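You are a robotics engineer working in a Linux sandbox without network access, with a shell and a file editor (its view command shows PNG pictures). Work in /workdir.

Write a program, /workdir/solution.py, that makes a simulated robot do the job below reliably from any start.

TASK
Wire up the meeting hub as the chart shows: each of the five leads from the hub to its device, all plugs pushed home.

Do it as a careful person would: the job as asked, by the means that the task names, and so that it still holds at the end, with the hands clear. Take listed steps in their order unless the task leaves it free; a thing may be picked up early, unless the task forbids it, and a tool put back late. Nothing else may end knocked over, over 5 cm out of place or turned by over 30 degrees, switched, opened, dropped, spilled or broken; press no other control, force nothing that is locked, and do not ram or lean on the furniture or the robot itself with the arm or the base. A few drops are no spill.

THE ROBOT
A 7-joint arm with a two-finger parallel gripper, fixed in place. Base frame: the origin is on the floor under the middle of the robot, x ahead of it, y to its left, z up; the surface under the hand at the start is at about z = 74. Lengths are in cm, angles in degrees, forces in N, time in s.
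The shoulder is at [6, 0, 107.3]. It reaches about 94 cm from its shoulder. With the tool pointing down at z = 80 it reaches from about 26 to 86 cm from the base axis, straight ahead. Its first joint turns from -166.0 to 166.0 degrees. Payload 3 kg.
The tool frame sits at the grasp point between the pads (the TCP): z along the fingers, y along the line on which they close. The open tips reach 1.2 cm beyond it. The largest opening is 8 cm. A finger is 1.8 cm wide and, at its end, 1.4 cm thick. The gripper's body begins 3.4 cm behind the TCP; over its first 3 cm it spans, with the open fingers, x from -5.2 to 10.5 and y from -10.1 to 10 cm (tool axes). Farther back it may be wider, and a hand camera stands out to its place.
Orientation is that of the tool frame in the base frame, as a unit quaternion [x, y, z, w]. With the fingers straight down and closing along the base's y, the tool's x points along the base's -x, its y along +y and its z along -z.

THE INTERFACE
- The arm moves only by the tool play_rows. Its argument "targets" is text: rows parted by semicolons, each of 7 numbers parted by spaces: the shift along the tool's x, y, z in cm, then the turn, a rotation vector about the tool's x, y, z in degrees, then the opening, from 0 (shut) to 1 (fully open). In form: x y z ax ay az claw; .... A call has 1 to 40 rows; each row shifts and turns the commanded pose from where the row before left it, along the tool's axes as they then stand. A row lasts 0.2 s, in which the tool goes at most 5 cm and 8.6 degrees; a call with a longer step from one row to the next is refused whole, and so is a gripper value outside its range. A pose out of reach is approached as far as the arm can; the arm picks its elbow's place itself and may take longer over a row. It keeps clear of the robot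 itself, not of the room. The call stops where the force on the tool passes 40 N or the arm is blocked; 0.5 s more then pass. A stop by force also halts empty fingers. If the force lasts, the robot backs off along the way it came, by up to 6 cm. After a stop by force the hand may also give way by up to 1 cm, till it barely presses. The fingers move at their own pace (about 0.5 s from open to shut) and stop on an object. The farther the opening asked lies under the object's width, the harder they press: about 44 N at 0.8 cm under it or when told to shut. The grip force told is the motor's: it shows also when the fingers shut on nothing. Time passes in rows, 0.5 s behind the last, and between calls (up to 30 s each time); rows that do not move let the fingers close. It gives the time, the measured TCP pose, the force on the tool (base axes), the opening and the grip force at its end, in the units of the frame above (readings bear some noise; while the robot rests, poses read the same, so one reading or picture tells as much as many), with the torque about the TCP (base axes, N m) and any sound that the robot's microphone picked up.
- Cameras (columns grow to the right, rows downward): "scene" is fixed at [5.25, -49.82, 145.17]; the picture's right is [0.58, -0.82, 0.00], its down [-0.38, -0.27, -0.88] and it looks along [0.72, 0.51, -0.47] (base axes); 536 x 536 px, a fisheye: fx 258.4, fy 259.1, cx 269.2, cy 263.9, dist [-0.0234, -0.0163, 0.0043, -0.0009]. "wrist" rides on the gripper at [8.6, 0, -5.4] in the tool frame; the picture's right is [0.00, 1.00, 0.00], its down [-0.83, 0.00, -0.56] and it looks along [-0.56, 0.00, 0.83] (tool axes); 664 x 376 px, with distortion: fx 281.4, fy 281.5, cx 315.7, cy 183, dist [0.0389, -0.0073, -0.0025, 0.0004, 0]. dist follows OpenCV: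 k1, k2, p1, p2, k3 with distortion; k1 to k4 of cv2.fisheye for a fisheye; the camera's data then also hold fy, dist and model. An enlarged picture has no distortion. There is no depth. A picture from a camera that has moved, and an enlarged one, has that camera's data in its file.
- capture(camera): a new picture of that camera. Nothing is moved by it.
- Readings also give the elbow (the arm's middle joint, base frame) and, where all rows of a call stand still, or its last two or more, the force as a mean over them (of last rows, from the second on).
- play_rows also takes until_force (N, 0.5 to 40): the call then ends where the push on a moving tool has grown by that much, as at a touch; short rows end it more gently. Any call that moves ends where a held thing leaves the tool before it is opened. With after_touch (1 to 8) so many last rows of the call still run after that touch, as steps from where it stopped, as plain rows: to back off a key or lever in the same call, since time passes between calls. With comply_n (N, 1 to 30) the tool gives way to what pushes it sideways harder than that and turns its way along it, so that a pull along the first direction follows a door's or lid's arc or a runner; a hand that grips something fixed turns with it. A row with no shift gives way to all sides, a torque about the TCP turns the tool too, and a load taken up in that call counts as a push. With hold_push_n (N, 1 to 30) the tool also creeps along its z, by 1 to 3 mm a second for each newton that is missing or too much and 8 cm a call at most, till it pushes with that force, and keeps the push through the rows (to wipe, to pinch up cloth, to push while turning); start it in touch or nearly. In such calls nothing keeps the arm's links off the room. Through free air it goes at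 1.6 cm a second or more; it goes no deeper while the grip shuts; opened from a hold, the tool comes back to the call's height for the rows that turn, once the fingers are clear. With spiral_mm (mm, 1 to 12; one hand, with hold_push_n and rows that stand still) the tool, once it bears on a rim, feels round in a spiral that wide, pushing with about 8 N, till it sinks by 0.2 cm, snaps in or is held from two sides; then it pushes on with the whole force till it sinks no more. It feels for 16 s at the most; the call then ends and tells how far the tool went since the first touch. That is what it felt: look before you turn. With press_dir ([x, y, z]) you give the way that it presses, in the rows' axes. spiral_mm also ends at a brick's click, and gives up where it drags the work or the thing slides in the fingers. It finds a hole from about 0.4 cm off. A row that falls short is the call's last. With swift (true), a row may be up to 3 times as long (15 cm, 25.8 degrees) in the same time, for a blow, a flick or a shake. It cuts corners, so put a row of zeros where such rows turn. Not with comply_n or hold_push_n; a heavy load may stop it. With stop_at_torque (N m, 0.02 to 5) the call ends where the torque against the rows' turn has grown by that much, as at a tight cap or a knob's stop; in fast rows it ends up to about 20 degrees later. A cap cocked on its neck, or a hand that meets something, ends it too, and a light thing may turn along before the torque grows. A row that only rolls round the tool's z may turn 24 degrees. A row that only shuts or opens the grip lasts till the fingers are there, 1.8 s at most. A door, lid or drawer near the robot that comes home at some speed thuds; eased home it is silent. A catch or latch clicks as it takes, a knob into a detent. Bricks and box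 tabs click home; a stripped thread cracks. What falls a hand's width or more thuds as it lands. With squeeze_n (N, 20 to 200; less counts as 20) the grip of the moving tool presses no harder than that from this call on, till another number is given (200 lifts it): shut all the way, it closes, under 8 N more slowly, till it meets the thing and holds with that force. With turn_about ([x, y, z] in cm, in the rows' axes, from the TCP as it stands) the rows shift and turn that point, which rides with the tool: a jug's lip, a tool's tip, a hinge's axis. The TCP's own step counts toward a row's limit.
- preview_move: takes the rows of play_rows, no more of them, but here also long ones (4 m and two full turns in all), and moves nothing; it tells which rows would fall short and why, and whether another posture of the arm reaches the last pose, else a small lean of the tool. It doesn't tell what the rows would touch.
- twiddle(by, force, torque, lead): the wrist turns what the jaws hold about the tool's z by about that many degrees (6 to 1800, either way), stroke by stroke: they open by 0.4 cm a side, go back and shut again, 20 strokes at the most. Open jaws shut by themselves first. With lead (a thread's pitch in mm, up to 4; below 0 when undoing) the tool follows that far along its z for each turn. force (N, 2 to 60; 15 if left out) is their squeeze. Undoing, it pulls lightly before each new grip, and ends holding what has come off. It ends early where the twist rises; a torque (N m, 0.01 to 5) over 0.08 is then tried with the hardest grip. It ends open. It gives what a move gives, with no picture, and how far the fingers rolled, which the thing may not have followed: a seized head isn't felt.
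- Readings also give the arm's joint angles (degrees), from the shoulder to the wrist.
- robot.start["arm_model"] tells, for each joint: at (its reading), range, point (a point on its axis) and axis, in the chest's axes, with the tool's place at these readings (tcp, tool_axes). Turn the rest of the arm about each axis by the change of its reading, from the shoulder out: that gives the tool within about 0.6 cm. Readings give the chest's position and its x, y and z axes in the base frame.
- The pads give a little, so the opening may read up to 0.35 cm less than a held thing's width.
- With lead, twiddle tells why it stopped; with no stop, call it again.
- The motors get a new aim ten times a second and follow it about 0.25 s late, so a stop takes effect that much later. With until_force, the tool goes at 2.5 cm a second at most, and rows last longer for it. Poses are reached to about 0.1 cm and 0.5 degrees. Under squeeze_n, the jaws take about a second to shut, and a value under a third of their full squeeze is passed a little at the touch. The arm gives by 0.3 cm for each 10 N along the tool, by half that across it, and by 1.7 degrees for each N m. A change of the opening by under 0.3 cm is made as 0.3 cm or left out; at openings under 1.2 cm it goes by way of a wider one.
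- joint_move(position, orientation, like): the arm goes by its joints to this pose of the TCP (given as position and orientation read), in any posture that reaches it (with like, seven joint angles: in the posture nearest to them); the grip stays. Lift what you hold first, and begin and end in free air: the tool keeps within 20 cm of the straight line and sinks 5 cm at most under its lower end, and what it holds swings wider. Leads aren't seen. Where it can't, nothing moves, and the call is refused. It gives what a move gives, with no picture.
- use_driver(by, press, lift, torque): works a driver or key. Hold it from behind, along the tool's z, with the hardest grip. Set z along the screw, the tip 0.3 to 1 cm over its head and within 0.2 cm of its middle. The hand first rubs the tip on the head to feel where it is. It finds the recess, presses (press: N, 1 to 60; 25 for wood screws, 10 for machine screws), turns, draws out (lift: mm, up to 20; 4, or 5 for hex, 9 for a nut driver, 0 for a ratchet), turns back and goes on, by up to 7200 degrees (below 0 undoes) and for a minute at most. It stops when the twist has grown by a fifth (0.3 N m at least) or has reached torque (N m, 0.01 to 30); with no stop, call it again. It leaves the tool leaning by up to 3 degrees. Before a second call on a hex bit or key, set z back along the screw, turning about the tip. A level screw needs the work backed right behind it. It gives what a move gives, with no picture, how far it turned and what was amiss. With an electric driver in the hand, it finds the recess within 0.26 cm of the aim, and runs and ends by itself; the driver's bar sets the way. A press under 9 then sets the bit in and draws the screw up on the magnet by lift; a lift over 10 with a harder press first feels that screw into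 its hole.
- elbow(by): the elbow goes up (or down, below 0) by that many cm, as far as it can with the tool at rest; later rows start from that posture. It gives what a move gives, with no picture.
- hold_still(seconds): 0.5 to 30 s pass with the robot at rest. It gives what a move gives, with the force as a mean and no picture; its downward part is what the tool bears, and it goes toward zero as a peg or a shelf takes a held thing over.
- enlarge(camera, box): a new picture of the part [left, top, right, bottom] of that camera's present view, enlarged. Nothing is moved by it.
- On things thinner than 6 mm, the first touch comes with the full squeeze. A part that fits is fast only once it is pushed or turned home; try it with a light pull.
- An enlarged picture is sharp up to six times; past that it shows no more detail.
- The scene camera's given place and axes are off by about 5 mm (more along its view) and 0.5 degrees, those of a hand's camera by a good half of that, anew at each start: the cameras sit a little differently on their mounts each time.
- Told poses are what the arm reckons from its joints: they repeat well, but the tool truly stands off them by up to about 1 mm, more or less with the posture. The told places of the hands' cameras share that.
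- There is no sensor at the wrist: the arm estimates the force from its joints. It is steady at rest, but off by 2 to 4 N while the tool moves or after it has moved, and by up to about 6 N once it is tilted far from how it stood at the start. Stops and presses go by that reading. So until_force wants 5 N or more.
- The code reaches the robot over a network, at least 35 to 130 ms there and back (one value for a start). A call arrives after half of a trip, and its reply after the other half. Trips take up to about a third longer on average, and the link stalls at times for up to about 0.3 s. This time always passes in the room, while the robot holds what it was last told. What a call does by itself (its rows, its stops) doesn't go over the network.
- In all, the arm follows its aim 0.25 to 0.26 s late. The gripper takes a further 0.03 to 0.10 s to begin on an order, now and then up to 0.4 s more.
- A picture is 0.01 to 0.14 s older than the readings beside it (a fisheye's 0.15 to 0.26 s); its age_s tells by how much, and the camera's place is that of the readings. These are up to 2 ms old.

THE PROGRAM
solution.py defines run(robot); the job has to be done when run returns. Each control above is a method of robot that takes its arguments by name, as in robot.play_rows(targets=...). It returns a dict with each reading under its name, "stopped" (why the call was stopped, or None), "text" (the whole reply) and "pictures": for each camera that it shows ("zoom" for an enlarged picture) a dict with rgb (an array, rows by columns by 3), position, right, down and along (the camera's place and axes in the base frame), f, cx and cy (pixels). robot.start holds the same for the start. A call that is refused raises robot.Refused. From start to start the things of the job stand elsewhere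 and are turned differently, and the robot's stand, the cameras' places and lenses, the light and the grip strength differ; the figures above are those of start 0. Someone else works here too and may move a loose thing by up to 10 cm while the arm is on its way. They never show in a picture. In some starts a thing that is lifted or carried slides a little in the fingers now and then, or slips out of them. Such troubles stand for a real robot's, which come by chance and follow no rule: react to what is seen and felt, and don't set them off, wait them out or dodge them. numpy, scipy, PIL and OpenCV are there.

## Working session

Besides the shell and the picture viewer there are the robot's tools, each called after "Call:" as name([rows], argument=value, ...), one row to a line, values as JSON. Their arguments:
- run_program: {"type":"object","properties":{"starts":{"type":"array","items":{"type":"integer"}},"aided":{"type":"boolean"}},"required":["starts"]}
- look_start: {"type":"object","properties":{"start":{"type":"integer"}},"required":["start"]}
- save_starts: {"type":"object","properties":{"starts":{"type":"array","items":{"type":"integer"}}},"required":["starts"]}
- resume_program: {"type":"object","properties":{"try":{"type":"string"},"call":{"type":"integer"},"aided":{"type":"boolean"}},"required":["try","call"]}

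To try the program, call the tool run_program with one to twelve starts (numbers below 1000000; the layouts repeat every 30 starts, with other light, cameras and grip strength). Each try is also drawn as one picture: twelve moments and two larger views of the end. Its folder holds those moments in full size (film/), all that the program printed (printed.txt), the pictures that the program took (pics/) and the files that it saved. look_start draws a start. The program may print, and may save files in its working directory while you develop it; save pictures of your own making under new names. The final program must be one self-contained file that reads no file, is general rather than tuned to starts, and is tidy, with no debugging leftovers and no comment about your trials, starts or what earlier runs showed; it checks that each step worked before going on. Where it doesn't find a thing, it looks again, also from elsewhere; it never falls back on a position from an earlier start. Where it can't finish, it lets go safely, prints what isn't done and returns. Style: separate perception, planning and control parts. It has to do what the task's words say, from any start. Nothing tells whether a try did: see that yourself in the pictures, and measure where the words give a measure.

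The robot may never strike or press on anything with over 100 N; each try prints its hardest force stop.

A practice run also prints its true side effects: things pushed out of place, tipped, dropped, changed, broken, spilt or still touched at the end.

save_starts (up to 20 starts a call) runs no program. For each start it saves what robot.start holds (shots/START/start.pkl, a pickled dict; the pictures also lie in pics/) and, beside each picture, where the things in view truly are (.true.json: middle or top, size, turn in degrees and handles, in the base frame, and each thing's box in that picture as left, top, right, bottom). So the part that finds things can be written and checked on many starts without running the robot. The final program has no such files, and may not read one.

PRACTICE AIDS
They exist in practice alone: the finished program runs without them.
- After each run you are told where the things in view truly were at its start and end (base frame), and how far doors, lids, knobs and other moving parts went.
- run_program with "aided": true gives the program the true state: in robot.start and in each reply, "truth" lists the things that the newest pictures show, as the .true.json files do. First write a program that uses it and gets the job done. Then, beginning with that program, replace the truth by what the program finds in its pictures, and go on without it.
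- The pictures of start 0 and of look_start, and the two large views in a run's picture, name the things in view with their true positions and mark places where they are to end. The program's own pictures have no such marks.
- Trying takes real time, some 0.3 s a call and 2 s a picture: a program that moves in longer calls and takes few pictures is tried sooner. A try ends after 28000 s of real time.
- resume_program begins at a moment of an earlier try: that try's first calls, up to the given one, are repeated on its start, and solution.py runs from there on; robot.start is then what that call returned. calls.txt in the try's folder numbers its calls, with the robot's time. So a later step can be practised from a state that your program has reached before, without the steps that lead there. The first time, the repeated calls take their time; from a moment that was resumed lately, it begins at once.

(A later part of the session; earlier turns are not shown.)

```bash
cd /workdir && cat src/g_job.py
```

```text
# ======================================================================================
# The job
# ======================================================================================

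class Job:
    MOST_ROUNDS = 60
    HOPELESS = 35       # no step is tried that costs more
    HOME_GAP = 0.3      # a plug that has not snapped in stands out by more

    def __init__(self, robot):
        self.arm = Arm(robot)
        self.sockets = []
        self.attempts = Counter()       # for each socket, how often its end was worked on
        self.setbacks = Counter()       # and how often that failed
        self.tried = []                 # the grasps made so far, each with its socket
        self.doubtful = set()           # sockets that a failed attempt may have left a plug in
        self.holding = None             # the grasp by which something is in the fingers
        self.table_z = 0.0              # where the fingers last felt the table

    def visit(self, pose):
        """Travel to a pose. Tells whether the hand got there."""
        try:
            self.arm.travel(pose)
        except Caught:
            raise
        except Trouble as trouble:
            note('visit', trouble)
            return False
        return True

    def visit_one_of(self, poses):
        if not any(map(self.visit, poses)):
            raise Trouble("there is no way to look at a place")

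    # ---- getting to know the bench

    def find_row(self):
        """Look round from above till all sockets are seen; sets the bench frame."""
        arm, plates = self.arm, []
        first = np.clip(heading_of(arm.pose.at), 0, 50)
        for radius, height, lean in ((44, 28, 12), (36, 30, 18), (50, 30, 5)):
            for heading in first + np.array([0, -35, 35, -70, 70]):
                ahead, left = direction(heading), direction(heading + 90)
                arm.move(Pose(radius * ahead + (TABLE_Z + height) * Z, hand_axes(heading, lean)))
                for side in (-35, 0, 35):
                    middle = (radius + 22) * ahead + side * left + (TABLE_Z + SOCKET_HEIGHT) * Z
                    plates += find_plates(arm.look(rectangle(middle, ahead, left, (32, 44))),
                                          TABLE_Z)
                row = line_up(plates)
                if len(row) == 2 * len(LEADS):
                    return self.set_bench(row)
        raise Trouble("the ten sockets were not found")

    def set_bench(self, plates):
        places = np.array([p.at for p in plates])
        bench = Pose(places.mean(axis=0) - SOCKET_HEIGHT * Z, row_axes(places, plates[0].heading))
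        self.arm.move_bench(bench)
        return [Pose(bench.local(place)) for place in places]

    def calibrate(self, hub):
        """Learn how the camera sits on the hand by seeing the hub's plates from many sides."""
        arm, sightings, middle = self.arm, [], np.mean([p.at for p in hub], axis=0)
        for aside, *stance in ((0, 40, 10, 0, 0), (0, 32, 10, 0, 55), (14, 30, 5, 0, 0),
                               (0, 23, 20, -33, 0), (0, 20, 25, 0, 0), (0, 23, 20, 33, 0),
                               (-14, 30, 5, 0, 0), (0, 32, 10, 0, -55)):
            if not self.visit(viewpoint(arm.camera_on_tool, middle + aside * Y, *stance)):
                continue
            view = arm.look(rectangle(middle, Y, Z, (24, 5)))
            plates = [measure_plate(view, guess, 1.3) for guess in hub]
            sightings += [(view.camera, i, view.camera.local(plate.at))
                          for i, plate in enumerate(plates) if plate]
        if len(sightings) < 3 * len(hub):
            raise Trouble("the hub's sockets could not be measured")
        arm.mount, miss = calibrate_mount(sightings, [p.at for p in hub])
        note('mount', len(sightings), arm.mount.at.round(2), Rotation.from_matrix(arm.mount.axes).as_rotvec(degrees=True).round(2), round(miss, 3))

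    def study_socket(self, guess, on_hub):
        arm = self.arm
        for lean, heading in ((18, 0), (8, 15), (8, -15)):
            if not self.visit(viewpoint(arm.camera_on_tool, guess.at, 21, lean, heading)):
                continue
            view = arm.look(rectangle(guess.at + 0.6 * Z, Y, Z, (7.5, 5.5)))
            plate = measure_plate(view, guess, 1.3)
            label = socket_label(view, plate) if plate else None
            if label is not None:
                return Socket(plate, hole_kind(view, plate), label, on_hub)
        raise Trouble("a socket could not be made out")

    def study_sockets(self):
        row = self.find_row()
        hub = hub_among(row)
        self.calibrate([row[i] for i in hub])
        self.sockets = [self.study_socket(plate, i in hub) for i, plate in enumerate(row)]
        for socket, plate in zip(self.sockets, self.set_bench([s.plate for s in self.sockets])):
            socket.plate = plate
        note('bench', self.arm.bench.at.round(2), round(self.arm.bench.heading, 2), np.ptp([s.plate.at for s in self.sockets], axis=0).round(2))

    def read_chart(self):
        """Give each socket its lead, by the words at the two ends of the chart's lines."""
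        arm = self.arm
        groups = [[s for s in self.sockets if s.on_hub == on_hub] for on_hub in (True, False)]
        words = [{colour: [] for colour in COLOURS} for _ in groups]
        middle = np.mean([s.plate.at[1] for s in groups[0]])
        for aside, height in ((0, 33), (14, 33), (-14, 33), (7, 27), (-7, 27), (28, 33), (-28, 33)):
            if not self.visit(Pose(np.array([-12, middle + aside, height]), hand_axes(0, 28))):
                continue
            region = patch(np.array([14, middle + aside, 13]), -Y, -Z, (90, 32), 0.1)
            lines = chart_lines(arm.look(), region)
            if not lines:
                continue
            ends = np.concatenate(list(lines.values()))
            view = arm.look(np.vstack([ends + 14 * Y + 3 * Z, ends - 14 * Y - 3 * Z]))
            for colour, line in chart_lines(view, region).items():
                for seen, readings in zip(words, chart_labels(view, *line)):
                    seen[colour] += readings
            leads = [match_labels(seen, group) for seen, group in zip(words, groups)]
            note('chart', len(lines), [l and ''.join(c[0] for c in l) for l in leads])
            if all(leads):
                for socket, colour in zip(sum(groups, []), sum(leads, [])):
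                    socket.colour = colour
                return
        raise Trouble("the chart could not be read")

    # ---- looking at the leads

    def survey(self, shift=0.0):
        """Map the table from a line of stations along the row."""
        arm = self.arm
        left, right = self.sockets[0].plate.at[1], self.sockets[-1].plate.at[1]
        table = TableMap(right - 22, left + 22,
                         [(s.colour, s.seat.at) for s in self.sockets if s.filled])
        stations = np.linspace(right + 3, left + 1, 5) + shift
        arm.grip(Arm.FULL_OPENING)
        for y in stations if arm.pose.at[1] < 0 else stations[::-1]:
            self.visit_one_of(lookouts(arm.camera_on_tool, np.array([-10, y, 0]), 33, -12))
            table.add(arm.look())
        return table

    def look_closely(self, table, end):
        """Look straight down on an end, and bring the map and the end up to date."""
        arm, middle = self.arm, np.array([min(end.place[0] - 1, -6), end.place[1], 0])
        self.visit_one_of(lookouts(arm.camera_on_tool, middle + 11 * X, 37, -16))
        table.add(arm.look(rectangle(middle, X, Y, (15, 26))), overrule=True)
        near = [p for p in find_plugs(table, end.socket.colour, slack=0.25)
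                if np.linalg.norm(p.at - end.place) < 3 and p.at[0] < -1.9]
        if near:
            plug = min(near, key=lambda p: np.linalg.norm(p.at - end.place))
            return LooseEnd(end.socket, plug.at, plug)
        return LooseEnd(end.socket, end.place)

    def gap_at(self, socket):
        """How far the plug stands out of a socket; None if there is none."""
        arm, seat = self.arm, socket.seat
        for aside in (0, 3):
            self.visit_one_of(lookouts(arm.camera_on_tool, seat.at + [9, aside, 0], 33, -16))
            gap = gap_of_seated_plug(arm.look(rectangle(seat.at, X, Y, (8, 7))), socket.colour, seat)
            if gap is not None:
                return gap
        return None

    # ---- taking and letting go

    def lower_fingers(self, grasp):
        """Bring the open fingers down; unless they are to stay above it, till they feel the
        table."""
        arm = self.arm
        goal = grasp.pose.shifted(self.table_z * Z)
        arm.play([goal.shifted(0.4 * Z)], step=0.5, rest=1, until_force=7)
        if arm.pose.at[2] > goal.at[2] + 0.75:
            raise Trouble("the fingers came down on something")
        if grasp.gap:
            arm.play([goal], step=0.25, rest=1, until_force=7)
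        elif arm.play([goal.shifted(-0.7 * Z)], step=0.12, until_force=6):
            self.table_z = float(np.clip(arm.pose.at[2] - grasp.pose.at[2] - 0.05, -0.4, 0.3))
        arm.aim = at_height(goal, arm.pose.at[2])

    def take(self, grasp, width, squeeze=200):
        """Lower the fingers round something and close them on it."""
        arm = self.arm
        arm.travel(at_height(grasp.pose, CARRY_HEIGHT), [grasp.pose, *grasp.onward])
        arm.grip(grasp.opening)
        self.lower_fingers(grasp)
        arm.grip(0, squeeze_n=squeeze)
        note('grip', arm.width, (arm.pose.at - grasp.pose.at).round(2), arm.force.round(1), arm.reading['joint angles'])
        if not width - 0.23 < arm.width < width + 0.1:
            raise Trouble(f"the fingers closed to {arm.width} cm, not on what was meant")
        self.holding = grasp

    def pick_plug(self, end, grasp):
        """Take a plug and lift it. Gives its expected pose in the tool frame."""
        arm = self.arm
        self.take(grasp, end.socket.kind.width)
        ahead = (end.plug.at - arm.pose.at) @ end.plug.axes[:, 0]
        above = arm.pose.at[2] - self.table_z - finger_height(grasp.hold.lean)
        held = replace(grasp.hold, setback=ahead + BODY_LENGTH / 2).plug_in_tool(end.socket.kind)
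        arm.move(*way_out(arm.aim, grasp.slide_back), step=1.0, until_force=arm.CORD_PULL)
        return held @ Pose(-above * Z)

    def rise(self, height=CARRY_HEIGHT + 1):
        """Go up, and away from the sockets. If a cord holds the hand back, follow its pull, so
        that it goes slack and falls off."""
        arm = self.arm
        for _ in range(6):
            clear = arm.aim.shifted(1.8 * Z)
            top = at_height(clear_of_row(clear, 1.0), max(height, clear.at[2]))
            if not arm.play([clear, top], rest=1, until_force=arm.CORD_PULL):
                return
            arm.play([arm.aim.shifted(0.5 * Z)], rest=1)
            note('SNAG', arm.pose.at.round(1), arm.force.round(1))
            pull = direction(heading_of(arm.force + 2 * X))
            arm.play([clear_of_row(arm.aim.shifted(3 * pull))], until_force=arm.CORD_PULL)

    def release(self):
        arm = self.arm
        arm.aim = arm.pose
        arm.grip(max(arm.width + 0.9, 1.5))
        self.holding = None

    def put_down(self, table, socket):
        """Lay a socket's plug on free table; if its cord catches, as near as it gets."""
        arm, grasp = self.arm, self.holding
        arm.aim = arm.pose
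        height = finger_height(grasp.hold.lean) + grasp.gap + self.table_z
        if arm.pose.at[2] > height + 0.8:
            down = Pose(free_spot(table, self.sockets, socket, arm.pose.at) + height * Z,
                        hand_axes(0, grasp.hold.lean))
            with suppress(Trouble):
                arm.move(at_height(clear_of_row(arm.aim, 2.5), CARRY_HEIGHT),
                         until_force=arm.CORD_PULL)
                arm.carry(down)
                arm.travel(at_height(down, CARRY_HEIGHT), [down])
            arm.play([at_height(arm.pose, height)], step=0.25, until_force=7)
        self.release()

    # ---- plugging in

    def measure_held(self, socket, held, views):
        """Where the plug now sits in the fingers."""
        arm = self.arm
        if arm.width < socket.kind.width - 0.4:
            raise Trouble("the plug slipped out of the fingers")
        found = find_held_plug([replace(view, camera=arm.camera_on_tool) for view in views],
                               socket.colour, held)
        if found is None:
            raise Trouble("the plug is not seen as it should sit in the fingers")
        note('held', held.local(found.at).round(2), Rotation.from_matrix(held.axes.T @ found.axes).as_rotvec(degrees=True).round(1), arm.width)
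        if abs(lean_for(found) - self.holding.hold.lean) > 10:
            raise Trouble("the plug sits askew in the fingers")
        return found

    def sight(self, socket, held):
        """Bring the plug beside its socket and measure both; the plug is seen before and after
        the hand tips forward, against two backgrounds. Gives the plate and the held plug."""
        arm, round_plug, plate = self.arm, held.place(2.0 * plug_corners(socket.kind)), None
        taken = [s.plate.at[1] - socket.plate.at[1] for s in self.sockets if s.filled]
        side = -np.sign(min([*taken, 12 * np.sign(socket.plate.at[1])], key=abs))
        for aside in (5.8 * side, -5.8 * side):
            beside = tool_pose_to_seat(socket.seat, held).shifted([-4.5, aside, 3.5])
            arm.carry(beside)
            views = [arm.look(arm.pose.place(round_plug))]
            arm.travel(beside, way_in(socket, tool_pose_to_seat(socket.seat, held)))
            views.append(arm.look(arm.pose.place(round_plug)))
            plate = measure_plate(arm.look(rectangle(socket.plate.at, Y, Z, (5, 4))),
                                  socket.plate, 0.7, depth_doubt=0.1)
            note('plate', plate and (plate.at - socket.plate.at).round(2), arm.reading['joint angles'])
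            if plate:
                break
        return plate or socket.plate, self.measure_held(socket, held, views)

    def enter(self, socket, home):
        """Bring the tip into the hole; if it meets the rim, feel round for the hole."""
        arm, tip = self.arm, socket.kind.tip
        *approach, before, _ = way_in(socket, home)
        arm.move(*approach, until_force=arm.CORD_PULL)
        arm.settle(before)
        arm.sounds.clear()
        stopped = arm.play([arm.aim.shifted(home.at - before.at)], step=0.3, until_force=8)
        note('in', (arm.pose.at - home.at).round(2), arm.force.round(1), arm.sounds, arm.reading['joint angles'])
        if stopped and home.at[0] - arm.pose.at[0] > (tip + 0.5) / 2:
            arm.play([], rest=2, hold_push_n=12, spiral_mm=4,
                     press_dir=list(map(float, X @ arm.aim.axes)))
            arm.aim = arm.pose
            note('spiral', (arm.pose.at - home.at).round(2), arm.force.round(1), [l for l in arm.reading['text'].splitlines() if 'sank' in l or 'felt' in l or 'spiral' in l])

    def push(self):
        """Push on in ever smaller steps till the plug snaps in. Tells whether it did."""
        arm = self.arm
        for _ in range(9):
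            push = -arm.force[0]
            if push > 30 or (arm.sounds and push > 12):
                break
            if arm.play([arm.aim.shifted(np.clip((33 - push) / 45, 0.12, 0.45) * X)], step=0.25,
                        rest=1):
                break
            note('push', arm.pose.at[0].round(2), arm.force.round(1), arm.sounds)
        arm.play([arm.aim.shifted(-0.8 * (arm.aim.at[0] - arm.pose.at[0]) * X)], rest=1)
        return any("snap" in sound for sound in arm.sounds)

    def plug_in(self, end, grasp):
        """Take an end's plug and push it home."""
        arm, socket = self.arm, end.socket
        held = self.pick_plug(end, grasp)
        for _ in range(3):
            plate, held = self.sight(socket, held)
            home = home_pose(replace(socket, plate=plate), held)
            if home is None:
                raise Trouble("the plug is held too short for this socket")
            self.doubtful.add(socket)
            self.enter(socket, home)
            if self.push():
                self.doubtful.discard(socket)
                socket.filled = True
                self.release()
                return
            arm.move(arm.pose.shifted(-3.5 * X), step=0.5)
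            self.rise()
        raise Trouble("the plug did not go home")

    def press_home(self, socket, gap):
        """Take a plug that stands out of its socket and push it home."""
        self.take(seated_grasp(socket, gap), socket.kind.width)
        self.arm.sounds.clear()
        self.push()
        self.release()
        self.rise()

    def check(self, socket):
        """See whether a socket's plug is home; one that stands out is pushed in."""
        gap = self.gap_at(socket)
        if gap is not None and gap > self.HOME_GAP:
            self.press_home(socket, gap)
            gap = self.gap_at(socket)
        socket.filled = gap is not None and gap <= self.HOME_GAP
        if gap is None or socket.filled:
            self.doubtful.discard(socket)

    # ---- freeing a plug that can't be taken as it lies

    def move_plug(self, table, end, grasp):
        """Take a plug and lay it on free table."""
        self.pick_plug(end, grasp)
        self.put_down(table, end.socket)

    def drag_clear(self, grasp):
        """Pinch the cord behind a plug and draw the plug onto free table."""
        arm = self.arm
        self.take(grasp, CORD_WIDTH, squeeze=20)
        stopped = arm.play([arm.aim.shifted(1.3 * Z), grasp.goal.shifted(1.3 * Z),
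                            grasp.goal.shifted(0.6 * Z)], step=0.5, until_force=arm.CORD_PULL)
        self.release()
        back = direction(heading_of(grasp.pose.at - grasp.goal.at))
        arm.play([clear_of_row(arm.aim.shifted(1.5 * back + Z))], until_force=arm.CORD_PULL)
        if stopped:
            raise Caught("the cord could not be drawn all the way")

    def unplug(self, table, socket, grasp):
        """Take a plug out again whose lead hems another in, and lay it on free table."""
        self.take(grasp, socket.kind.width)
        socket.filled = False
        self.doubtful.add(socket)
        self.arm.move(self.arm.aim.shifted(-grasp.slide_back * X), step=0.3)
        self.put_down(table, socket)
        self.attempts.clear()
        self.setbacks = Counter({socket: 2})

    # ---- the order of things

    def effort(self, table, end, ends):
        """How ill it suits to deal with an end now. Those go first that lie in the way of others,
        or so near to the row that they must be drawn out."""
        grasps = plug_grasps(table, end, end.socket.holds)
        if grasps:
            cost = grasps[0].cost + 5 * sum(burial(end, other) for other in ends)
        else:
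            cost = (-1 if end.place[0] > -6 else 5) + 2 * self.attempts[end.socket]
        return (cost + 2.5 * self.setbacks[end.socket]
                - 2 * max(burial(other, end) for other in ends)
                + abs(end.place[1] - end.socket.plate.at[1]) / 25)

    def misgiving(self, socket, grasp):
        """A cost for taking hold of a lead where that has not helped before."""
        radius = 1.0 if grasp.hold else 3.0
        return sum(5 * np.exp(-np.sum((grasp.pose.at - earlier.pose.at) ** 2) / radius ** 2)
                   for owner, earlier in self.tried if owner is socket)

    def choose_step(self, table, end, ends):
        """The best thing to do for an end, and its grasp."""
        deadlock = min(max(burial(end, other) for other in ends),
                       max(burial(other, end) for other in ends))
        ways = [(partial(self.plug_in, end), 4 * deadlock, plug_grasps(table, end, end.socket.holds)),
                (partial(self.move_plug, table, end), 3, plug_grasps(table, end, MOVING_HOLDS)),
                (self.drag_clear, 3, cord_drags(table, self.sockets, end, self.arm.linkage.chest.at))]
        ways += [(partial(self.unplug, table, s), 14 + unplugging_cost(table, end, s),
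                  [seated_grasp(s)]) for s in self.sockets if s.filled]
        options = [(cost + grasp.cost + self.misgiving(end.socket, grasp), step, grasp)
                   for step, cost, grasps in ways for grasp in grasps]
        out_of_reach = Counter()
        for cost, step, grasp in sorted(options, key=lambda option: option[0]):
            if cost < self.HOPELESS and out_of_reach[grasp.hold] < (4 if grasp.hold else 20):
                if self.arm.can_reach(at_height(grasp.pose, CARRY_HEIGHT),
                                      [grasp.pose, *grasp.onward]):
                    note('step', getattr(step, 'func', step).__name__, '%.1f %.1f open %.1f gap %.1f back %d' % (cost, grasp.cost, grasp.opening, grasp.gap, grasp.slide_back), grasp.hold, grasp.pose.at.round(1), grasp.goal and grasp.goal.at.round(1), sum(out_of_reach.values()))
                    return step, grasp
                out_of_reach[grasp.hold] += 1
        raise Trouble("neither its plug nor its cord can be taken")

    def work_on(self, table, end, ends):
        """Plug an end in, or else free it."""
        socket = end.socket
        self.attempts[socket] += 1
        try:
            end = self.look_closely(table, end)
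            note('END', end.socket, end.place.round(1), end.plug and round(end.plug.heading), ''.join('01'[s.filled] for s in self.sockets))
            step, grasp = self.choose_step(table, end, ends)
            self.tried.append((socket, grasp))
            step(grasp)
            self.rise()
        except Trouble as trouble:
            print(f"Trouble with {socket}: {trouble}")
            note('TROUBLE', trouble)
            self.setbacks[socket] += 1
            if self.holding and self.holding.hold and self.arm.width > CORD_WIDTH:
                self.put_down(table, socket)
            self.stand_clear()

    def play_round(self):
        """Deal with one loose end. Tells whether all plugs were seen to be home."""
        last_look = all(s.filled for s in self.sockets)
        for socket in self.sockets:
            if last_look or socket in self.doubtful:
                self.check(socket)
        if all(s.filled for s in self.sockets):
            return last_look
        for shift in (0, 8, -8):
            table = self.survey(shift)
            ends = loose_ends(table, self.sockets)
            if ends:
                self.work_on(table, min(ends, key=partial(self.effort, table, ends=ends)), ends)
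                return False
        self.doubtful = set(self.sockets)
        raise Trouble("no loose end is in sight")

    def wire_up(self):
        failures_in_a_row = 0
        for _ in range(self.MOST_ROUNDS):
            try:
                if self.play_round():
                    return
                failures_in_a_row = 0
            except Trouble as trouble:
                print(f"Trouble: {trouble}")
                note('TROUBLE', trouble)
                self.stand_clear()
                failures_in_a_row += 1
                if failures_in_a_row > 3:
                    return

    def stand_clear(self):
        """Let go, and rise so high that no cord can hang on the hand."""
        self.release()
        self.rise(ROW_HEIGHT + 5)


def run(robot):
    job = Job(robot)
    try:
        job.study_sockets()
        job.read_chart()
        job.wire_up()
        job.stand_clear()
    except Trouble as trouble:
        print(f"Stopped: {trouble}")
    undone = [str(socket) for socket in job.sockets if not socket.filled]
    if not any(socket.colour for socket in job.sockets):
        print("Not done: no lead is plugged in.")
    else:
        print(f"Not done: {', '.join(undone)}." if undone else "All ten plugs are home.")
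```

```bash
cd /workdir && cat src/e_plan.py
```

```text
# ======================================================================================
# Planning
# ======================================================================================

ROW_HEIGHT = 23.0       # no device is taller
CARRY_HEIGHT = 7.0      # of the TCP; clears plugs that lie about or sit in their sockets
FINGER_REACH = 1.2      # beyond the TCP
PAD_HALF_WIDTH = 0.9
FINGER_THICKNESS = 1.4
FINGER_ROOT = 2.6       # a finger's thickness at the sockets' height when it touches the table
LEAST_REACH = 33.0      # from the robot's axis, with the hand upright
LEAD_LENGTH = 53.0
HAND_OUTLINE = mirrored(np.array([          # in the tool frame
    [-0.9, 3.0, 1.2], [0.9, 3.0, 1.2], [-2.2, 10.1, -3.4], [2.2, 10.1, -3.4], [-3, 10.1, -10],
    [3, 10.1, -10], [-5.2, 1.7, -4.6], [-5.2, 1.7, -8.3], [9.5, 2.5, -5.0], [11, 2.5, -9],
    [-4.5, 4.5, -12], [4.5, 4.5, -12], [-4.5, 4.5, -20], [4.5, 4.5, -20]]))


@dataclass(frozen=True)
class Hold:
    """A way to have a plug in the fingers."""
    lean: float             # of the hand, with the plug level
    setback: float          # of the TCP behind the front of the plug's body
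    cost: float = 0.0

    def plug_in_tool(self, kind):
        tool = Pose(finger_height(self.lean) * Z, hand_axes(0, self.lean))
        return tool.inverse() @ Pose(np.array([self.setback - BODY_LENGTH / 2, 0, kind.height / 2]))


# The hand may stand over the low hub, but has to keep before a device.
HUB_HOLDS = (Hold(15, 2.1), Hold(15, 2.4, 0.3), Hold(15, 1.7, 0.4), Hold(28, 2.85, 0.8),
             Hold(28, 2.2, 0.8))
DEVICE_HOLDS = (Hold(28, 2.85), Hold(28, 3.05, 0.3))
MOVING_HOLDS = (Hold(0, 1.5), Hold(0, 0.6, 0.3), Hold(0, 2.4, 0.3), Hold(20, 1.2, 0.6))


@dataclass(eq=False)
class Socket:
    plate: Pose
    kind: PlugKind
    label: np.ndarray
    on_hub: bool
    colour: str = ""        # of the lead that the chart gives it
    filled: bool = False

    @property
    def holds(self):
        return HUB_HOLDS if self.on_hub else DEVICE_HOLDS

    @property
    def seat(self):
        """The pose of a plug that is home."""
        return self.plate.shifted(self.plate.axes @ [-BODY_LENGTH / 2, 0, 0])

    def __str__(self):
        return f"the {self.colour} lead at {'the hub' if self.on_hub else 'its device'}"


@dataclass
class LooseEnd:
    socket: Socket          # where it belongs
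    place: np.ndarray
    plug: Pose = None       # None where the plug is hidden


@dataclass
class Grasp:
    pose: Pose
    opening: float
    cost: float = 0.0
    gap: float = 0.0            # between the fingers and the table; 0 is a light touch
    slide_back: float = 0.0     # how far to draw a plug back before it is lifted
    hold: Hold = None           # of a plug
    goal: Pose = None           # where a cord is to be drawn

    @property
    def onward(self):
        """The way that the hand is to go with what it has taken."""
        return [self.goal] if self.goal else way_out(self.pose, self.slide_back)


def hub_among(plates):
    """The numbers of the plates that stand closest together, one for each lead."""
    count = len(LEADS)
    first = min(range(len(plates) - count + 1),
                key=lambda i: np.linalg.norm(plates[i].at - plates[i + count - 1].at))
    return range(first, first + count)


def match_labels(words, sockets):
    """The lead for each socket, or None if the words seen for the leads leave a doubt."""
    scores = np.full((len(COLOURS), len(sockets)), -9.0)
    for i, colour in enumerate(COLOURS):
        fitting = [j for j, socket in enumerate(sockets) if socket.kind == LEADS[colour]]
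        if len(fitting) == 1:
            scores[i, fitting] = 1.0
        elif words[colour]:
            likeness = np.array(words[colour]) @ np.array([sockets[j].label for j in fitting]).T
            scores[i, fitting] = likeness[np.argmax(likeness.max(axis=1))]
    leads, places = linear_sum_assignment(-scores)
    chosen, next_best = scores[leads, places], np.sort(scores, axis=1)[:, -2]
    if np.all((chosen > 0.8) & (chosen > next_best + 0.03)):
        return [COLOURS[i] for i in np.argsort(places)]
    return None


def viewpoint(camera_on_tool, target, distance, lean, heading=0.0, roll=0.0):
    """A tool pose from which the camera sees `target`, rolled about the line of sight."""
    axes = hand_axes(heading, lean)
    sight = axes @ camera_on_tool.axes @ turn(X, -6) @ Z
    axes = turn(sight, roll) @ axes
    return Pose(target - distance * sight - axes @ camera_on_tool.at, axes)


def lookouts(camera_on_tool, target, distance, lean):
    """Tool poses that see `target` from above, the steepest first; the later ones need less
    reach."""
    return [viewpoint(camera_on_tool, target, distance, lean + more, heading)
            for more, heading in ((0, 0), (8, 0), (16, 10), (24, 20), (32, 25))]


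def intrusion(pose):
    """How far the hand reaches past the sockets' faces, at heights where devices may stand."""
    points = pose.place(HAND_OUTLINE)
    return points[points[:, 2] < ROW_HEIGHT, 0].max(initial=-np.inf)


def room_round(pose):
    """How far the hand is from the devices, and from the leads on the table."""
    points = pose.place(HAND_OUTLINE)
    return min(np.maximum(-points[:, 0], points[:, 2] - ROW_HEIGHT).min(),
               points[:, 2].min() - SOCKET_HEIGHT - 1)


def way_past_row(start, goal):
    """Waypoints to `goal` that keep the hand off the devices."""
    worst = max(intrusion(start.toward(goal, share)) for share in np.linspace(0.05, 0.95, 19))
    if worst < max(-1.5, min(max(intrusion(start), intrusion(goal)), -0.3)):
        return [goal]
    back = -(worst + 2.0) * X
    return [start.shifted(back), goal.shifted(back), goal]


class Linkage:
    """The arm's joints. Left to itself on straight moves, the arm winds its wrist up against
    the stops, so postures are chosen here."""

    SWING = 115.0       # of the first joint; beyond it the elbow comes near the robot's body

    def __init__(self, start):
        model = start["arm_model"]
        self.chest = Pose(np.array(start["chest position"], float), squared(start["chest axes"]))
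        self.tool = Pose(np.array(model["tcp"], float), squared(model["tool_axes"]))
        self.angles, self.points = np.array(model["at"]), np.array(model["point"])
        self.axes = model["axis"] / np.linalg.norm(model["axis"], axis=1, keepdims=True)
        self.limits = np.transpose(model["range"]) + [[2.0], [-2.0]]
        self.limits[:, 0] = -self.SWING, self.SWING

    def pose(self, joints):
        pose = self.chest
        spins = Rotation.from_rotvec(self.axes * (joints - self.angles)[:, None], degrees=True)
        for spin, point in zip(spins.as_matrix(), self.points):
            pose = pose @ Pose(point - spin @ point, spin)
        return pose @ self.tool

    def nearest(self, goal, joints, weights=1.0):
        """The posture nearest to `joints` that reaches a pose; None if there is none nearby."""
        def misses(trial):
            off = goal.inverse() @ self.pose(trial)
            return np.r_[off.at, Rotation.from_matrix(off.axes).as_rotvec(degrees=True) / 2,
                         (trial - joints) * weights / 200]

        fit = least_squares(misses, np.clip(joints, *self.limits), bounds=self.limits, x_scale=30,
                            max_nfev=60)
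        return fit.x if np.linalg.norm(fit.fun[:6]) < 0.1 else None

    def can_follow(self, joints, way):
        """Whether straight moves through some poses can be made from a posture."""
        for goal in way:
            start = self.pose(joints)
            for share in (1 / 3, 2 / 3, 1):
                before, joints = joints, self.nearest(start.toward(goal, share), joints)
                if joints is None or np.abs(joints - before).max() > 50:
                    return False
        return True

    def posture(self, goal, onward=()):
        """A posture for a pose from which the way `onward` is open: with upper arm and forearm
        untwisted if it can be, else with the wrist turned over. None if there is none."""
        side = heading_of(self.chest.local(goal.at) - self.points[0])
        roll = wrapped(side - (self.chest.inverse() @ goal).heading + 180)
        for twist in (0, 60, -60, 130, -130):
            joints = self.nearest(goal, np.array([side, 20, 0, 120, twist, 30, roll - twist]),
                                  np.array([0, 0, 1, 0, 1, 0, 0]))
            if joints is not None and abs(joints[2]) < 65 and self.can_follow(joints, onward):
                return joints
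        return None

    def hops(self, start, goal, splits=4):
        """Postures that lead from one posture to another, so close together that the hand keeps
        near the straight line. None if it would come too near to something."""
        shares = np.linspace(0, 1, 13)
        curve = [self.pose(start + share * (goal - start)) for share in shares]
        line = [curve[0].toward(curve[-1], share) for share in shares]
        clear = min(map(room_round, curve)) > min(min(map(room_round, line)) - 0.25, 1.5)
        straight = all(np.linalg.norm(a.at - b.at) < 3 for a, b in zip(curve, line))
        if splits and not (clear and straight):
            middle = self.nearest(line[6], (start + goal) / 2)
            if middle is not None:
                halves = self.hops(start, middle, splits - 1), self.hops(middle, goal, splits - 1)
                if all(halves):
                    return halves[0] + halves[1]
        return [goal] if clear else None

    def route(self, joints, goal, onward=()):
        """Postures that lead round the devices to a pose; None if there is no way."""
        route = [joints]
        for pose in way_past_row(self.pose(joints), goal):
            posture = self.posture(pose, onward if pose is goal else ())
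            hops = None if posture is None else self.hops(route[-1], posture)
            if hops is None:
                return None
            route += hops
        return route[1:]


def loose_ends(table, sockets):
    """The ends of the leads that still lie on the table; of two, the left gets the left socket."""
    ends = []
    for colour in COLOURS:
        own = [s for s in sockets if s.colour == colour]
        empty, seats = [s for s in own if not s.filled], [s.seat.at for s in own if s.filled]
        if not empty:
            continue
        plugs = [p for p in find_plugs(table, colour, slack=0.7)
                 if not any(p.at[0] > -4 and abs(p.at[1] - seat[1]) < 2 for seat in seats)]
        found = [(p.at, p) for p in plugs[:len(empty)]]
        if len(found) < len(empty):
            tips = [tip for tip in Cord(table, colour).tips()
                    if tip[0] > -3 or table.read(table.table, [tip - 2 * X, tip + 2 * X]).all()]
            for place in seats + [place for place, _ in found]:
                tips = sorted(tips, key=lambda tip: np.linalg.norm(tip[:2] - place[:2]))[1:]
            while len(found) + len(tips) >= len(empty) + 2:
                gap = min(combinations(tips, 2), key=lambda two: np.linalg.norm(two[0] - two[1]))
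                tips = [tip for tip in tips if tip is not gap[0] and tip is not gap[1]]
            found += [(tip, None) for tip in sorted(tips, key=lambda tip: -tip[0])]
        found = sorted(found[:len(empty)], key=lambda end: -end[0][1])
        if len(found) == 1:
            empty.sort(key=lambda s: abs(s.plate.at[1] - found[0][0][1]))
        ends += [LooseEnd(socket, *end) for socket, end in zip(empty, found)]
    return ends


def finger_height(lean):
    """The TCP's height at which the fingers touch the table."""
    lean = np.radians(lean)
    return FINGER_REACH * np.cos(lean) + PAD_HALF_WIDTH * abs(np.sin(lean))


def finger_span(lean, height):
    """From where to where, ahead of the TCP, fingers that touch the table are under a height."""
    sin, cos = np.sin(np.radians(lean)), np.cos(np.radians(lean))
    return (FINGER_REACH * sin - PAD_HALF_WIDTH * cos - height * sin / cos,
            FINGER_REACH * sin + PAD_HALF_WIDTH * cos)


def cords_across(table, plug, colour):
    """Places along a plug, from the middle of its body, where cords lie over it."""
    along, across = np.moveaxis(plug.local(table.points)[..., :2], -1, 0)
    side, near = LEADS[colour].width / 2, np.abs(along - 0.7) < 2.3
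    others = np.any([without_specks(table.leads[c], 150) for c in COLOURS if c != colour], axis=0)
    places = along[others & near & (np.abs(across) < side)]
    own = [along[table.leads[colour] & near & (np.abs(sign * across - side - 0.55) < 0.2)]
           for sign in (1, -1)]
    if min(map(len, own)) > 5:
        middle, slant = np.mean([own[0].mean(), own[1].mean()]), abs(own[0].mean() - own[1].mean())
        places = np.r_[places, middle + (slant / 4 + CORD_WIDTH / 2) * np.linspace(-1, 1, 40)]
    return places


def meets_seated_lead(table, hanging, foot, lean, half):
    """Whether fingers, open by `half` to each side, would come down on a seated plug, or astride
    a cord that hangs from one."""
    rear, front = finger_span(lean, SOCKET_HEIGHT)
    jaws = foot.place(mirrored(area((rear - 0.2, front + 0.2), (0, half + 0.5))))
    plugs = [seat + area((-3.2, 1.5), (-0.7, 0.7), 0.5) for _, seat in table.seats]
    along, across, _ = foot.local(np.reshape(plugs, (-1, 3))).T
    return table.read(hanging, jaws).sum() > 2 or np.any(
        (along > rear - 0.2) & (along < front + 0.2) & (np.abs(across) < half + FINGER_ROOT))


def plug_grasps(table, end, holds):
    """Ways to take an end's plug by one of some holds, the best first."""
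    if end.plug is None:
        return []
    plug, colour, width = end.plug, end.socket.colour, end.socket.kind.width
    own, others = table.leads[colour], table.others(colour)
    in_line = np.abs(plug.local(table.points)[..., 1]) < width / 2 + 0.3
    cords = np.float32(others | (own & ~in_line))
    hanging = cords * table.hanging
    bodies = np.float32(morphed(own | others, cv2.MORPH_OPEN, 5) & ~in_line)
    lying_over = cords_across(table, plug, colour)
    covered, grasps = len(lying_over) > 8, []
    slide_back = 5.5 - lying_over.min() if covered else 1.0
    for hold, twist, (margin, tightness) in product(holds, (0, -8, 8, -16, 16, -24, 24),
                                                    ((0.8, 0.0), (0.55, 0.1), (0.35, 0.5))):
        rear, front = finger_span(hold.lean, 1.1)
        along, heading = BODY_LENGTH / 2 - hold.setback, wrapped(plug.heading + twist)
        if np.sum((lying_over > along + rear - 0.1) & (lying_over < along + front + 0.1)) > 4:
            continue
        foot = Pose(plug.place([along, 0, 0]) * [1, 1, 0], turn(Z, heading))
        half = (width / 2 + margin) / np.cos(np.radians(twist)) + abs(twist) / 45
        swept = foot.place(mirrored(area((rear - 0.2, front + 0.2),
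                                         (width / 2, half + FINGER_THICKNESS + 0.15))))
        gap = CORD_WIDTH if table.read(cords, swept).sum() > 2 else 0.0
        pose = Pose(foot.at + Z * (finger_height(hold.lean) + gap), hand_axes(heading, hold.lean))
        if (abs(heading) < 115 and intrusion(pose) < -0.5 and table.read(bodies, swept).sum() < 2
                and not meets_seated_lead(table, hanging, foot, hold.lean, half)):
            cost = (hold.cost + abs(twist) / 16 + tightness + 2.0 * (gap > 0) + 1.0 * covered
                    + max(abs(heading) - 60, 0) / 40)
            grasps.append(Grasp(pose, 2 * half, cost, gap, slide_back, hold))
    return sorted(grasps, key=lambda grasp: grasp.cost)


def seated_grasp(socket, standing_out=0.0):
    """The way to take a plug that is in its socket."""
    hold = socket.holds[0]
    pose = tool_pose_to_seat(socket.seat, hold.plug_in_tool(socket.kind))
    return Grasp(pose.shifted(-standing_out * X), socket.kind.width + 1.1, gap=CORD_WIDTH,
                 slide_back=socket.kind.tip + 2, hold=hold)


def at_height(pose, height):
    return Pose(np.r_[pose.at[:2], height], pose.axes)


def clear_of_row(pose, room=0.5):
    return pose.shifted(-max(intrusion(pose) + room, 0) * X)


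def upright(pose):
    """Where the hand carries a plug from or to a pose: upright, which leaves the wrist most
    room, and well before the row."""
    return clear_of_row(Pose(np.array([max(pose.at[0], -15), pose.at[1], CARRY_HEIGHT + 0.8]),
                             hand_axes(0, 0)), 4.0)


def way_out(pose, slide_back):
    """Waypoints that draw a held plug out from whatever lies near its tip, and lift it."""
    raised = pose.shifted(0.7 * Z + 0.5 * direction(pose.heading))
    drawn = clear_of_row(raised.shifted(slide_back * direction(pose.heading)))
    return [raised, drawn, at_height(drawn, CARRY_HEIGHT)]


def shade(places, socket):
    """How far, from 0 to 1, plugs lying at `places` are hemmed in once a socket is filled."""
    ahead, aside = places[..., 0], np.abs(places[..., 1] - socket.plate.at[1])
    return np.clip((4.8 - aside) / 2, 0, 1) * np.clip((ahead + 18) / 8, 0, 1)


def burial(end, other):
    """How far, from 0 to 1, plugging one loose end in would lay its lead over another."""
    if other.socket is end.socket:
        return 0.0
    if other.socket.colour != end.socket.colour:
        return shade(other.place, end.socket)
    side = np.sign(end.place[1] - other.place[1])
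    return np.clip((6 - side * (end.socket.plate.at[1] - other.place[1])) / 3, 0, 1)


def distance_map(table, mask):
    """For each cell, how far it is to a mask."""
    return np.minimum(cv2.distanceTransform(np.uint8(~mask), cv2.DIST_L2, 3) * table.STEP, 99)


def landing_costs(table, sockets, socket, places, directions):
    """How hard a socket's plug would be to take from places where it points in `directions`."""
    clearance = distance_map(table, table.others(socket.colour) | table.hanging | ~table.table
                             | morphed(table.leads[socket.colour], cv2.MORPH_OPEN, 5))
    room = np.min([table.read(clearance, places + along * directions)
                   for along in (-1.5, 0, 1.5)], axis=0)
    shades = np.max([shade(places, s) for s in sockets if s is not socket], axis=0)
    return 2 * np.maximum(3 - room, 0) + 1.5 * shades + np.maximum(places[:, 0] + 7, 0)


def free_spot(table, sockets, socket, near):
    """A place near `near` where a socket's plug, pointing at the row, is easy to take again."""
    spots = area((-15, -7), (near[1] - 9, near[1] + 9), 1.0)
    costs = (landing_costs(table, sockets, socket, spots, X)
             + np.linalg.norm(spots[:, :2] - near[:2], axis=1) / 10
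             + np.abs(spots[:, 1] - socket.plate.at[1]) / 15)
    return spots[np.argmin(costs)]


def cord_pinches(table, colour, way):
    """The best way to pinch a cord at each place along `way`. Each comes with the length of lead
    before it and the heading in which that part leaves the fingers."""
    own, others = np.float32(table.leads[colour]), np.float32(table.others(colour) | table.hanging)
    run = np.r_[0, np.cumsum(np.linalg.norm(np.diff(way, axis=0), axis=1))]
    for length in np.arange(3.7, min(run[-1] - 1.5, 30), 0.5):
        strand = np.column_stack([np.interp(length + np.linspace(-2, 2, 21), run, way[:, k])
                                  for k in (0, 1)] + [np.zeros(21)])
        toward_end = heading_of(strand[6] - strand[14])
        if table.read(own, strand[7:14]).mean() < 0.7:
            continue
        for twist in (0, -20, 20, -40, 40):
            heading, half = (toward_end + twist + 90) % 180 - 90, 0.75 + abs(twist) / 45
            foot = Pose(strand[10], turn(Z, heading))
            pose = Pose(foot.at + Z * finger_height(0), hand_axes(heading, 0))
            swept = foot.place(mirrored(area((-1.1, 1.1), (0, half + FINGER_THICKNESS + 0.15))))
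            off_strand = np.linalg.norm(swept[:, None] - strand, axis=2).min(axis=1) > 0.5
            if (intrusion(pose) < -0.6 and table.read(others, swept).sum() < 2
                    and table.read(own, swept[off_strand]).sum() < 2
                    and not meets_seated_lead(table, others, foot, 0, half)):
                cost = length / 6 + abs(twist) / 20 + abs(heading) / 90
                yield Grasp(pose, 2 * half, cost), length, toward_end
                break


def snag_map(table, colour, way):
    """For each cell, the risk that fingers which draw a cord past it catch on another: highest
    where that one hangs above the table or lies over the drawn one."""
    risks = [(table.hanging, 8.0)]
    for name, mask in table.leads.items():
        if name != colour:
            risks.append((mask, 5.0 if table.read(mask, way).max(initial=0) > 0.5 else 1.0))
    return np.max([risk * (distance_map(table, mask) < 1.8) for mask, risk in risks], axis=0)


def cord_drags(table, sockets, end, robot_place):
    """Ways to pinch an end's cord and draw it till the plug trails out onto free table."""
    colour, in_gap = end.socket.colour, end.place[0] > -2.5
    cord = Cord(table, colour)
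    way = cord.follow(end.place, end.plug.heading + 180) if end.plug else cord.way_from(end.place)
    snags = np.float32(snag_map(table, colour, way))
    headings, travels = np.reshape(np.meshgrid(np.arange(-90, 91, 10), np.arange(4, 18)), (2, -1))
    trails = np.array([direction(heading) for heading in headings])
    plugs = end.place * [1, 1, 0] - travels[:, None] * trails
    landings = (landing_costs(table, sockets, end.socket, plugs, trails) / 2 + travels / 8
                + np.abs(headings) / 40 + np.abs(plugs[:, 1] - end.socket.plate.at[1]) / 30
                + in_gap * (np.maximum(11 - travels, 0) / 2 + (headings / 25) ** 2))
    drags = []
    for pinch, length, toward_end in cord_pinches(table, colour, way):
        goals = plugs - length * trails + Z * pinch.pose.at[2]
        turns = np.clip(wrapped(headings - toward_end), -100, 100)
        paths = pinch.pose.at + np.linspace(0.15, 1, 18)[:, None, None] * (goals - pinch.pose.at)
        costs = pinch.cost + landings + table.read(snags, paths).max(axis=0) + np.abs(turns) / 60
        possible = ((table.read(table.table, goals) > 0.5)
                    & (np.linalg.norm(goals[:, :2] - robot_place[:2], axis=1) > LEAST_REACH))
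        for anchor in (seat for name, seat in table.seats if name == colour):
            possible &= np.linalg.norm(goals - anchor, axis=1) < LEAD_LENGTH - length - 5
        for i in np.flatnonzero(possible)[np.argsort(costs[possible])]:
            heading = np.clip(wrapped(pinch.pose.heading + 180) + turns[i], -100, 100)
            goal = Pose(goals[i], hand_axes(heading, 0))
            if intrusion(goal) < -1.5:
                drags.append(replace(pinch, cost=costs[i], goal=goal))
                break
    return drags


def unplugging_cost(table, end, socket):
    """How unlikely it is that emptying a socket frees a loose end."""
    lead = table.leads[socket.colour] & (table.hanging | (socket.colour != end.socket.colour))
    apart = np.linalg.norm(table.points[lead] - end.place, axis=1).min(initial=30)
    return apart + np.linalg.norm(socket.seat.at - end.place) / 4


def lean_for(held):
    """The hand's lean at which a plug is level; `held` is its pose in the tool frame."""
    return float(np.degrees(np.arctan2(held.axes[2, 0], -held.axes[0, 0])))


def tool_pose_to_seat(socket_seat, held, more_lean=0.0):
    """The tool pose that brings a plug to its seat. The pads keep it square, so only the lean
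    is left to choose."""
    axes = socket_seat.axes @ hand_axes(0, lean_for(held) + more_lean)
    tip = np.array([BODY_LENGTH / 2, 0, 0])
    return Pose(socket_seat.place(tip) - axes @ held.place(tip), axes)


def home_pose(socket, held):
    """The tool pose that seats a plug and keeps the hand off the device; None if there is none."""
    poses = (tool_pose_to_seat(socket.seat, held, more_lean) for more_lean in range(4))
    return next((p for p in poses if socket.on_hub or intrusion(p) < socket.plate.at[0]), None)


def way_in(socket, home):
    """Waypoints that bring a plug down before its socket, up to the hole and home."""
    before = home.shifted(-(socket.kind.tip + 0.6) * X)
    return [before.shifted([-1, 0, 3]), before.shifted(-0.5 * X), before, home]
```

```bash
cd /workdir && cat src/f_control.py dev/tail.py
```

```text
# ======================================================================================
# Control
# ======================================================================================

class Arm:
    """Moves the robot and takes its pictures, in the bench frame."""

    FULL_OPENING = 8.0
    ROW_TURN = 7.5
    ROWS_A_CALL = 40
    CORD_PULL = 8

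    def __init__(self, robot):
        self.robot = robot
        self.reading = robot.start
        self.bench = Pose()             # the bench frame in the base frame
        self.mount = Pose()             # the true camera in the told camera's axes
        self.aim = self.pose            # the commanded pose
        self.opening = self.width       # the commanded opening
        self.sounds = []
        self.linkage = Linkage(robot.start)
        self.lens = View.of(robot.start["pictures"]["wrist"])
        self.told_camera = self.pose.inverse() @ self.lens.camera

    @property
    def pose(self):
        return self.bench.inverse() @ Pose(
            np.array(self.reading["position"], float),
            Rotation.from_quat(self.reading["orientation"]).as_matrix())

    @property
    def joints(self):
        return np.array(self.reading["joint angles"], float)

    @property
    def width(self):
        return float(self.reading["gripper_width"])

    @property
    def force(self):
        return np.array(self.reading["wrist_force"], float) @ self.bench.axes

    @property
    def camera_on_tool(self):
        return self.told_camera @ self.mount

    def move_bench(self, pose):
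        """Make `pose`, given in the present bench frame, the new bench frame."""
        self.bench, self.aim = self.bench @ pose, pose.inverse() @ self.aim
        self.linkage.chest = pose.inverse() @ self.linkage.chest

    def look(self, at=None):
        """A picture from the hand camera; enlarged on the points `at` if there are any."""
        if at is None:
            picture = self._call("capture", camera="wrist")["pictures"]["wrist"]
        else:
            pixels = replace(self.lens, camera=self.pose @ self.camera_on_tool).project(at)
            size = np.array(self.lens.rgb.shape[1::-1])
            low = np.clip(pixels.min(axis=0), 0, size - 40)
            high = np.clip(pixels.max(axis=0), low + 40, size)
            picture = self._call("enlarge", camera="wrist",
                                 box=[int(v) for v in (*low, *high)])["pictures"]["zoom"]
        view = View.of(picture)
        return replace(view, camera=self.bench.inverse() @ view.camera @ self.mount)

    def _rows(self, way, step):
        rows, pose = [], self.aim
        for goal in way:
            spin = Rotation.from_matrix(pose.axes.T @ goal.axes).as_rotvec(degrees=True)
            count = max(1, int(np.ceil(max(np.linalg.norm(goal.at - pose.at) / step,
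                                           np.linalg.norm(spin) / self.ROW_TURN))))
            shift = (goal.at - pose.at) / count
            for _ in range(count):
                rows.append([*(shift @ pose.axes), *(spin / count)])
                pose = pose @ small_pose(rows[-1])
        return rows, pose

    def _text(self, rows):
        claw = float(np.clip(self.opening / self.FULL_OPENING, 0, 1))
        return "; ".join(" ".join(f"{v:.4f}" for v in (*row, claw)) for row in rows)

    def _call(self, control, **arguments):
        try:
            return getattr(self.robot, control)(**arguments)
        except self.robot.Refused as refusal:
            raise Trouble(f"{control} was refused: {refusal}") from refusal

    def _drive(self, control, **arguments):
        self.reading = self._call(control, **arguments)
        self.sounds += [line for line in self.reading["text"].splitlines()
                        if line.startswith("heard")]

    def play(self, way, step=4.0, rest=0, **options):
        """Go through poses, `step` cm a row, then `rest` rows. Tells why it stopped, or None."""
        rows, end = self._rows(way, step)
        rows += [[0.0] * 6] * rest
        for first in range(0, len(rows), self.ROWS_A_CALL):
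            self._drive("play_rows", targets=self._text(rows[first:first + self.ROWS_A_CALL]),
                        **options)
            if self.reading["stopped"]:
                self.aim = self.pose
                return self.reading["stopped"]
        self.aim = end
        return None

    def _arrive(self, goal):
        stopped = self.reading["stopped"]
        if stopped or np.linalg.norm(self.pose.at - goal.at) > 0.8:
            self.aim = self.pose
            why = stopped.split(";")[0] if stopped else "a pose was not reached"
            raise (Caught if "force" in why else Trouble)(why)
        self.aim = goal

    def move(self, *way, step=4.0, rest=1, **options):
        """Go straight through poses in free air; raises Trouble if the last isn't reached."""
        self.play(way, step, rest, **options)
        self._arrive(way[-1])

    def can_reach(self, goal, onward=()):
        return self.linkage.route(self.joints, goal, onward) is not None

    def travel(self, goal, onward=()):
        """Go by the joints to a pose in free air, from which the way `onward` is to be open."""
        route = self.linkage.route(self.joints, goal, onward)
        if route is None:
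            raise Trouble("a place is out of reach")
        for joints in route:
            aim = goal if joints is route[-1] else self.linkage.pose(joints)
            pose = self.bench @ aim
            try:
                self._drive("joint_move", position=pose.at.tolist(), like=joints.tolist(),
                            orientation=Rotation.from_matrix(pose.axes).as_quat().tolist())
            except Trouble:
                note('refused', joints.round())
                self.play([aim], rest=1, until_force=self.CORD_PULL)
            self._arrive(aim)

    def carry(self, goal):
        """Take a plug along the row till it is before a pose, slowly enough to stop when its
        cord catches."""
        self.travel(upright(self.aim))
        self.move(upright(goal), until_force=self.CORD_PULL)

    def settle(self, goal):
        """Go to a pose nearby and take out what the servos leave."""
        self.move(goal, step=1.5)
        for _ in range(2):
            miss = goal.at - self.pose.at
            if np.linalg.norm(miss) < 0.07:
                break
            self.move(self.aim.shifted(0.8 * miss))

    def grip(self, opening, **options):
        self.opening = opening
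        self.play([], rest=3, **options)



# ---- development recorder (not part of the final program)
import pickle as _pickle, sys as _sys, traceback as _tb, time as _time
_LOG, _NOTES, _TAG, _STATE = [], open('notes.txt', 'w'), [''], {'calls': 0, 't': 0}
def note(*a):
    print('[%d %.0fs]' % (_STATE['calls'], _STATE['t']), *a, file=_NOTES, flush=True)
def tag(t): _TAG[0] = t
_look = Arm.look
def _logged_look(self, at=None):
    v = _look(self, at)
    _LOG.append(dict(png=cv2.imencode('.jpg', v.rgb[..., ::-1], [cv2.IMWRITE_JPEG_QUALITY, 96, cv2.IMWRITE_JPEG_SAMPLING_FACTOR, cv2.IMWRITE_JPEG_SAMPLING_FACTOR_444])[1], at=v.camera.at, axes=v.camera.axes, focal=v.focal, centre=v.centre, dist=v.distortion,
                     name=_TAG[0] or _sys._getframe(1).f_code.co_name, tool=(self.pose.at, self.pose.axes), width=self.width, bench=(self.bench.at, self.bench.axes),
                     cam=(self.camera_on_tool.at, self.camera_on_tool.axes), truth=_STATE.get('truth'), call=_STATE['calls'], mount=(self.mount.at, self.mount.axes), joints=self.reading['joint angles']))
    return v

class _Robot:
    def __init__(s, r): s._r = r; s.start = r.start; s.Refused = r.Refused
    def __getattr__(s, name):
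        f = getattr(s._r, name)
        def g(**k):
            _STATE['calls'] += 1
            r = f(**k)
            _STATE['t'] = r.get('t', _STATE['t'])
            if 'truth' in r: _STATE['truth'] = r['truth']
            if name not in ('capture', 'enlarge'):
                print(_STATE['calls'], name, {a: b for a, b in k.items() if a not in ('targets', 'position', 'orientation', 'like')}, k.get('targets', '').count(';') + 1, '|', ' | '.join(l for l in r['text'].split('\n') if not l.startswith(('chest', 'elbow', 'orient', 'ft_'))), file=_CALLS, flush=True)
            return r
        return g
_CALLS = open('replies.txt', 'w')
_run = run
def run(robot):
    t0 = _time.time()
    try: _run(_Robot(robot))
    except Exception: note(_tb.format_exc()); print('CRASH', _tb.format_exc()[-300:])
    finally:
        note('wall', round(_time.time() - t0), 'cpu', round(_time.process_time()))
_print = print
def print(*a, **k):
    if k or not str(a[0]).startswith('Trouble'): _print(*a, **k)
```

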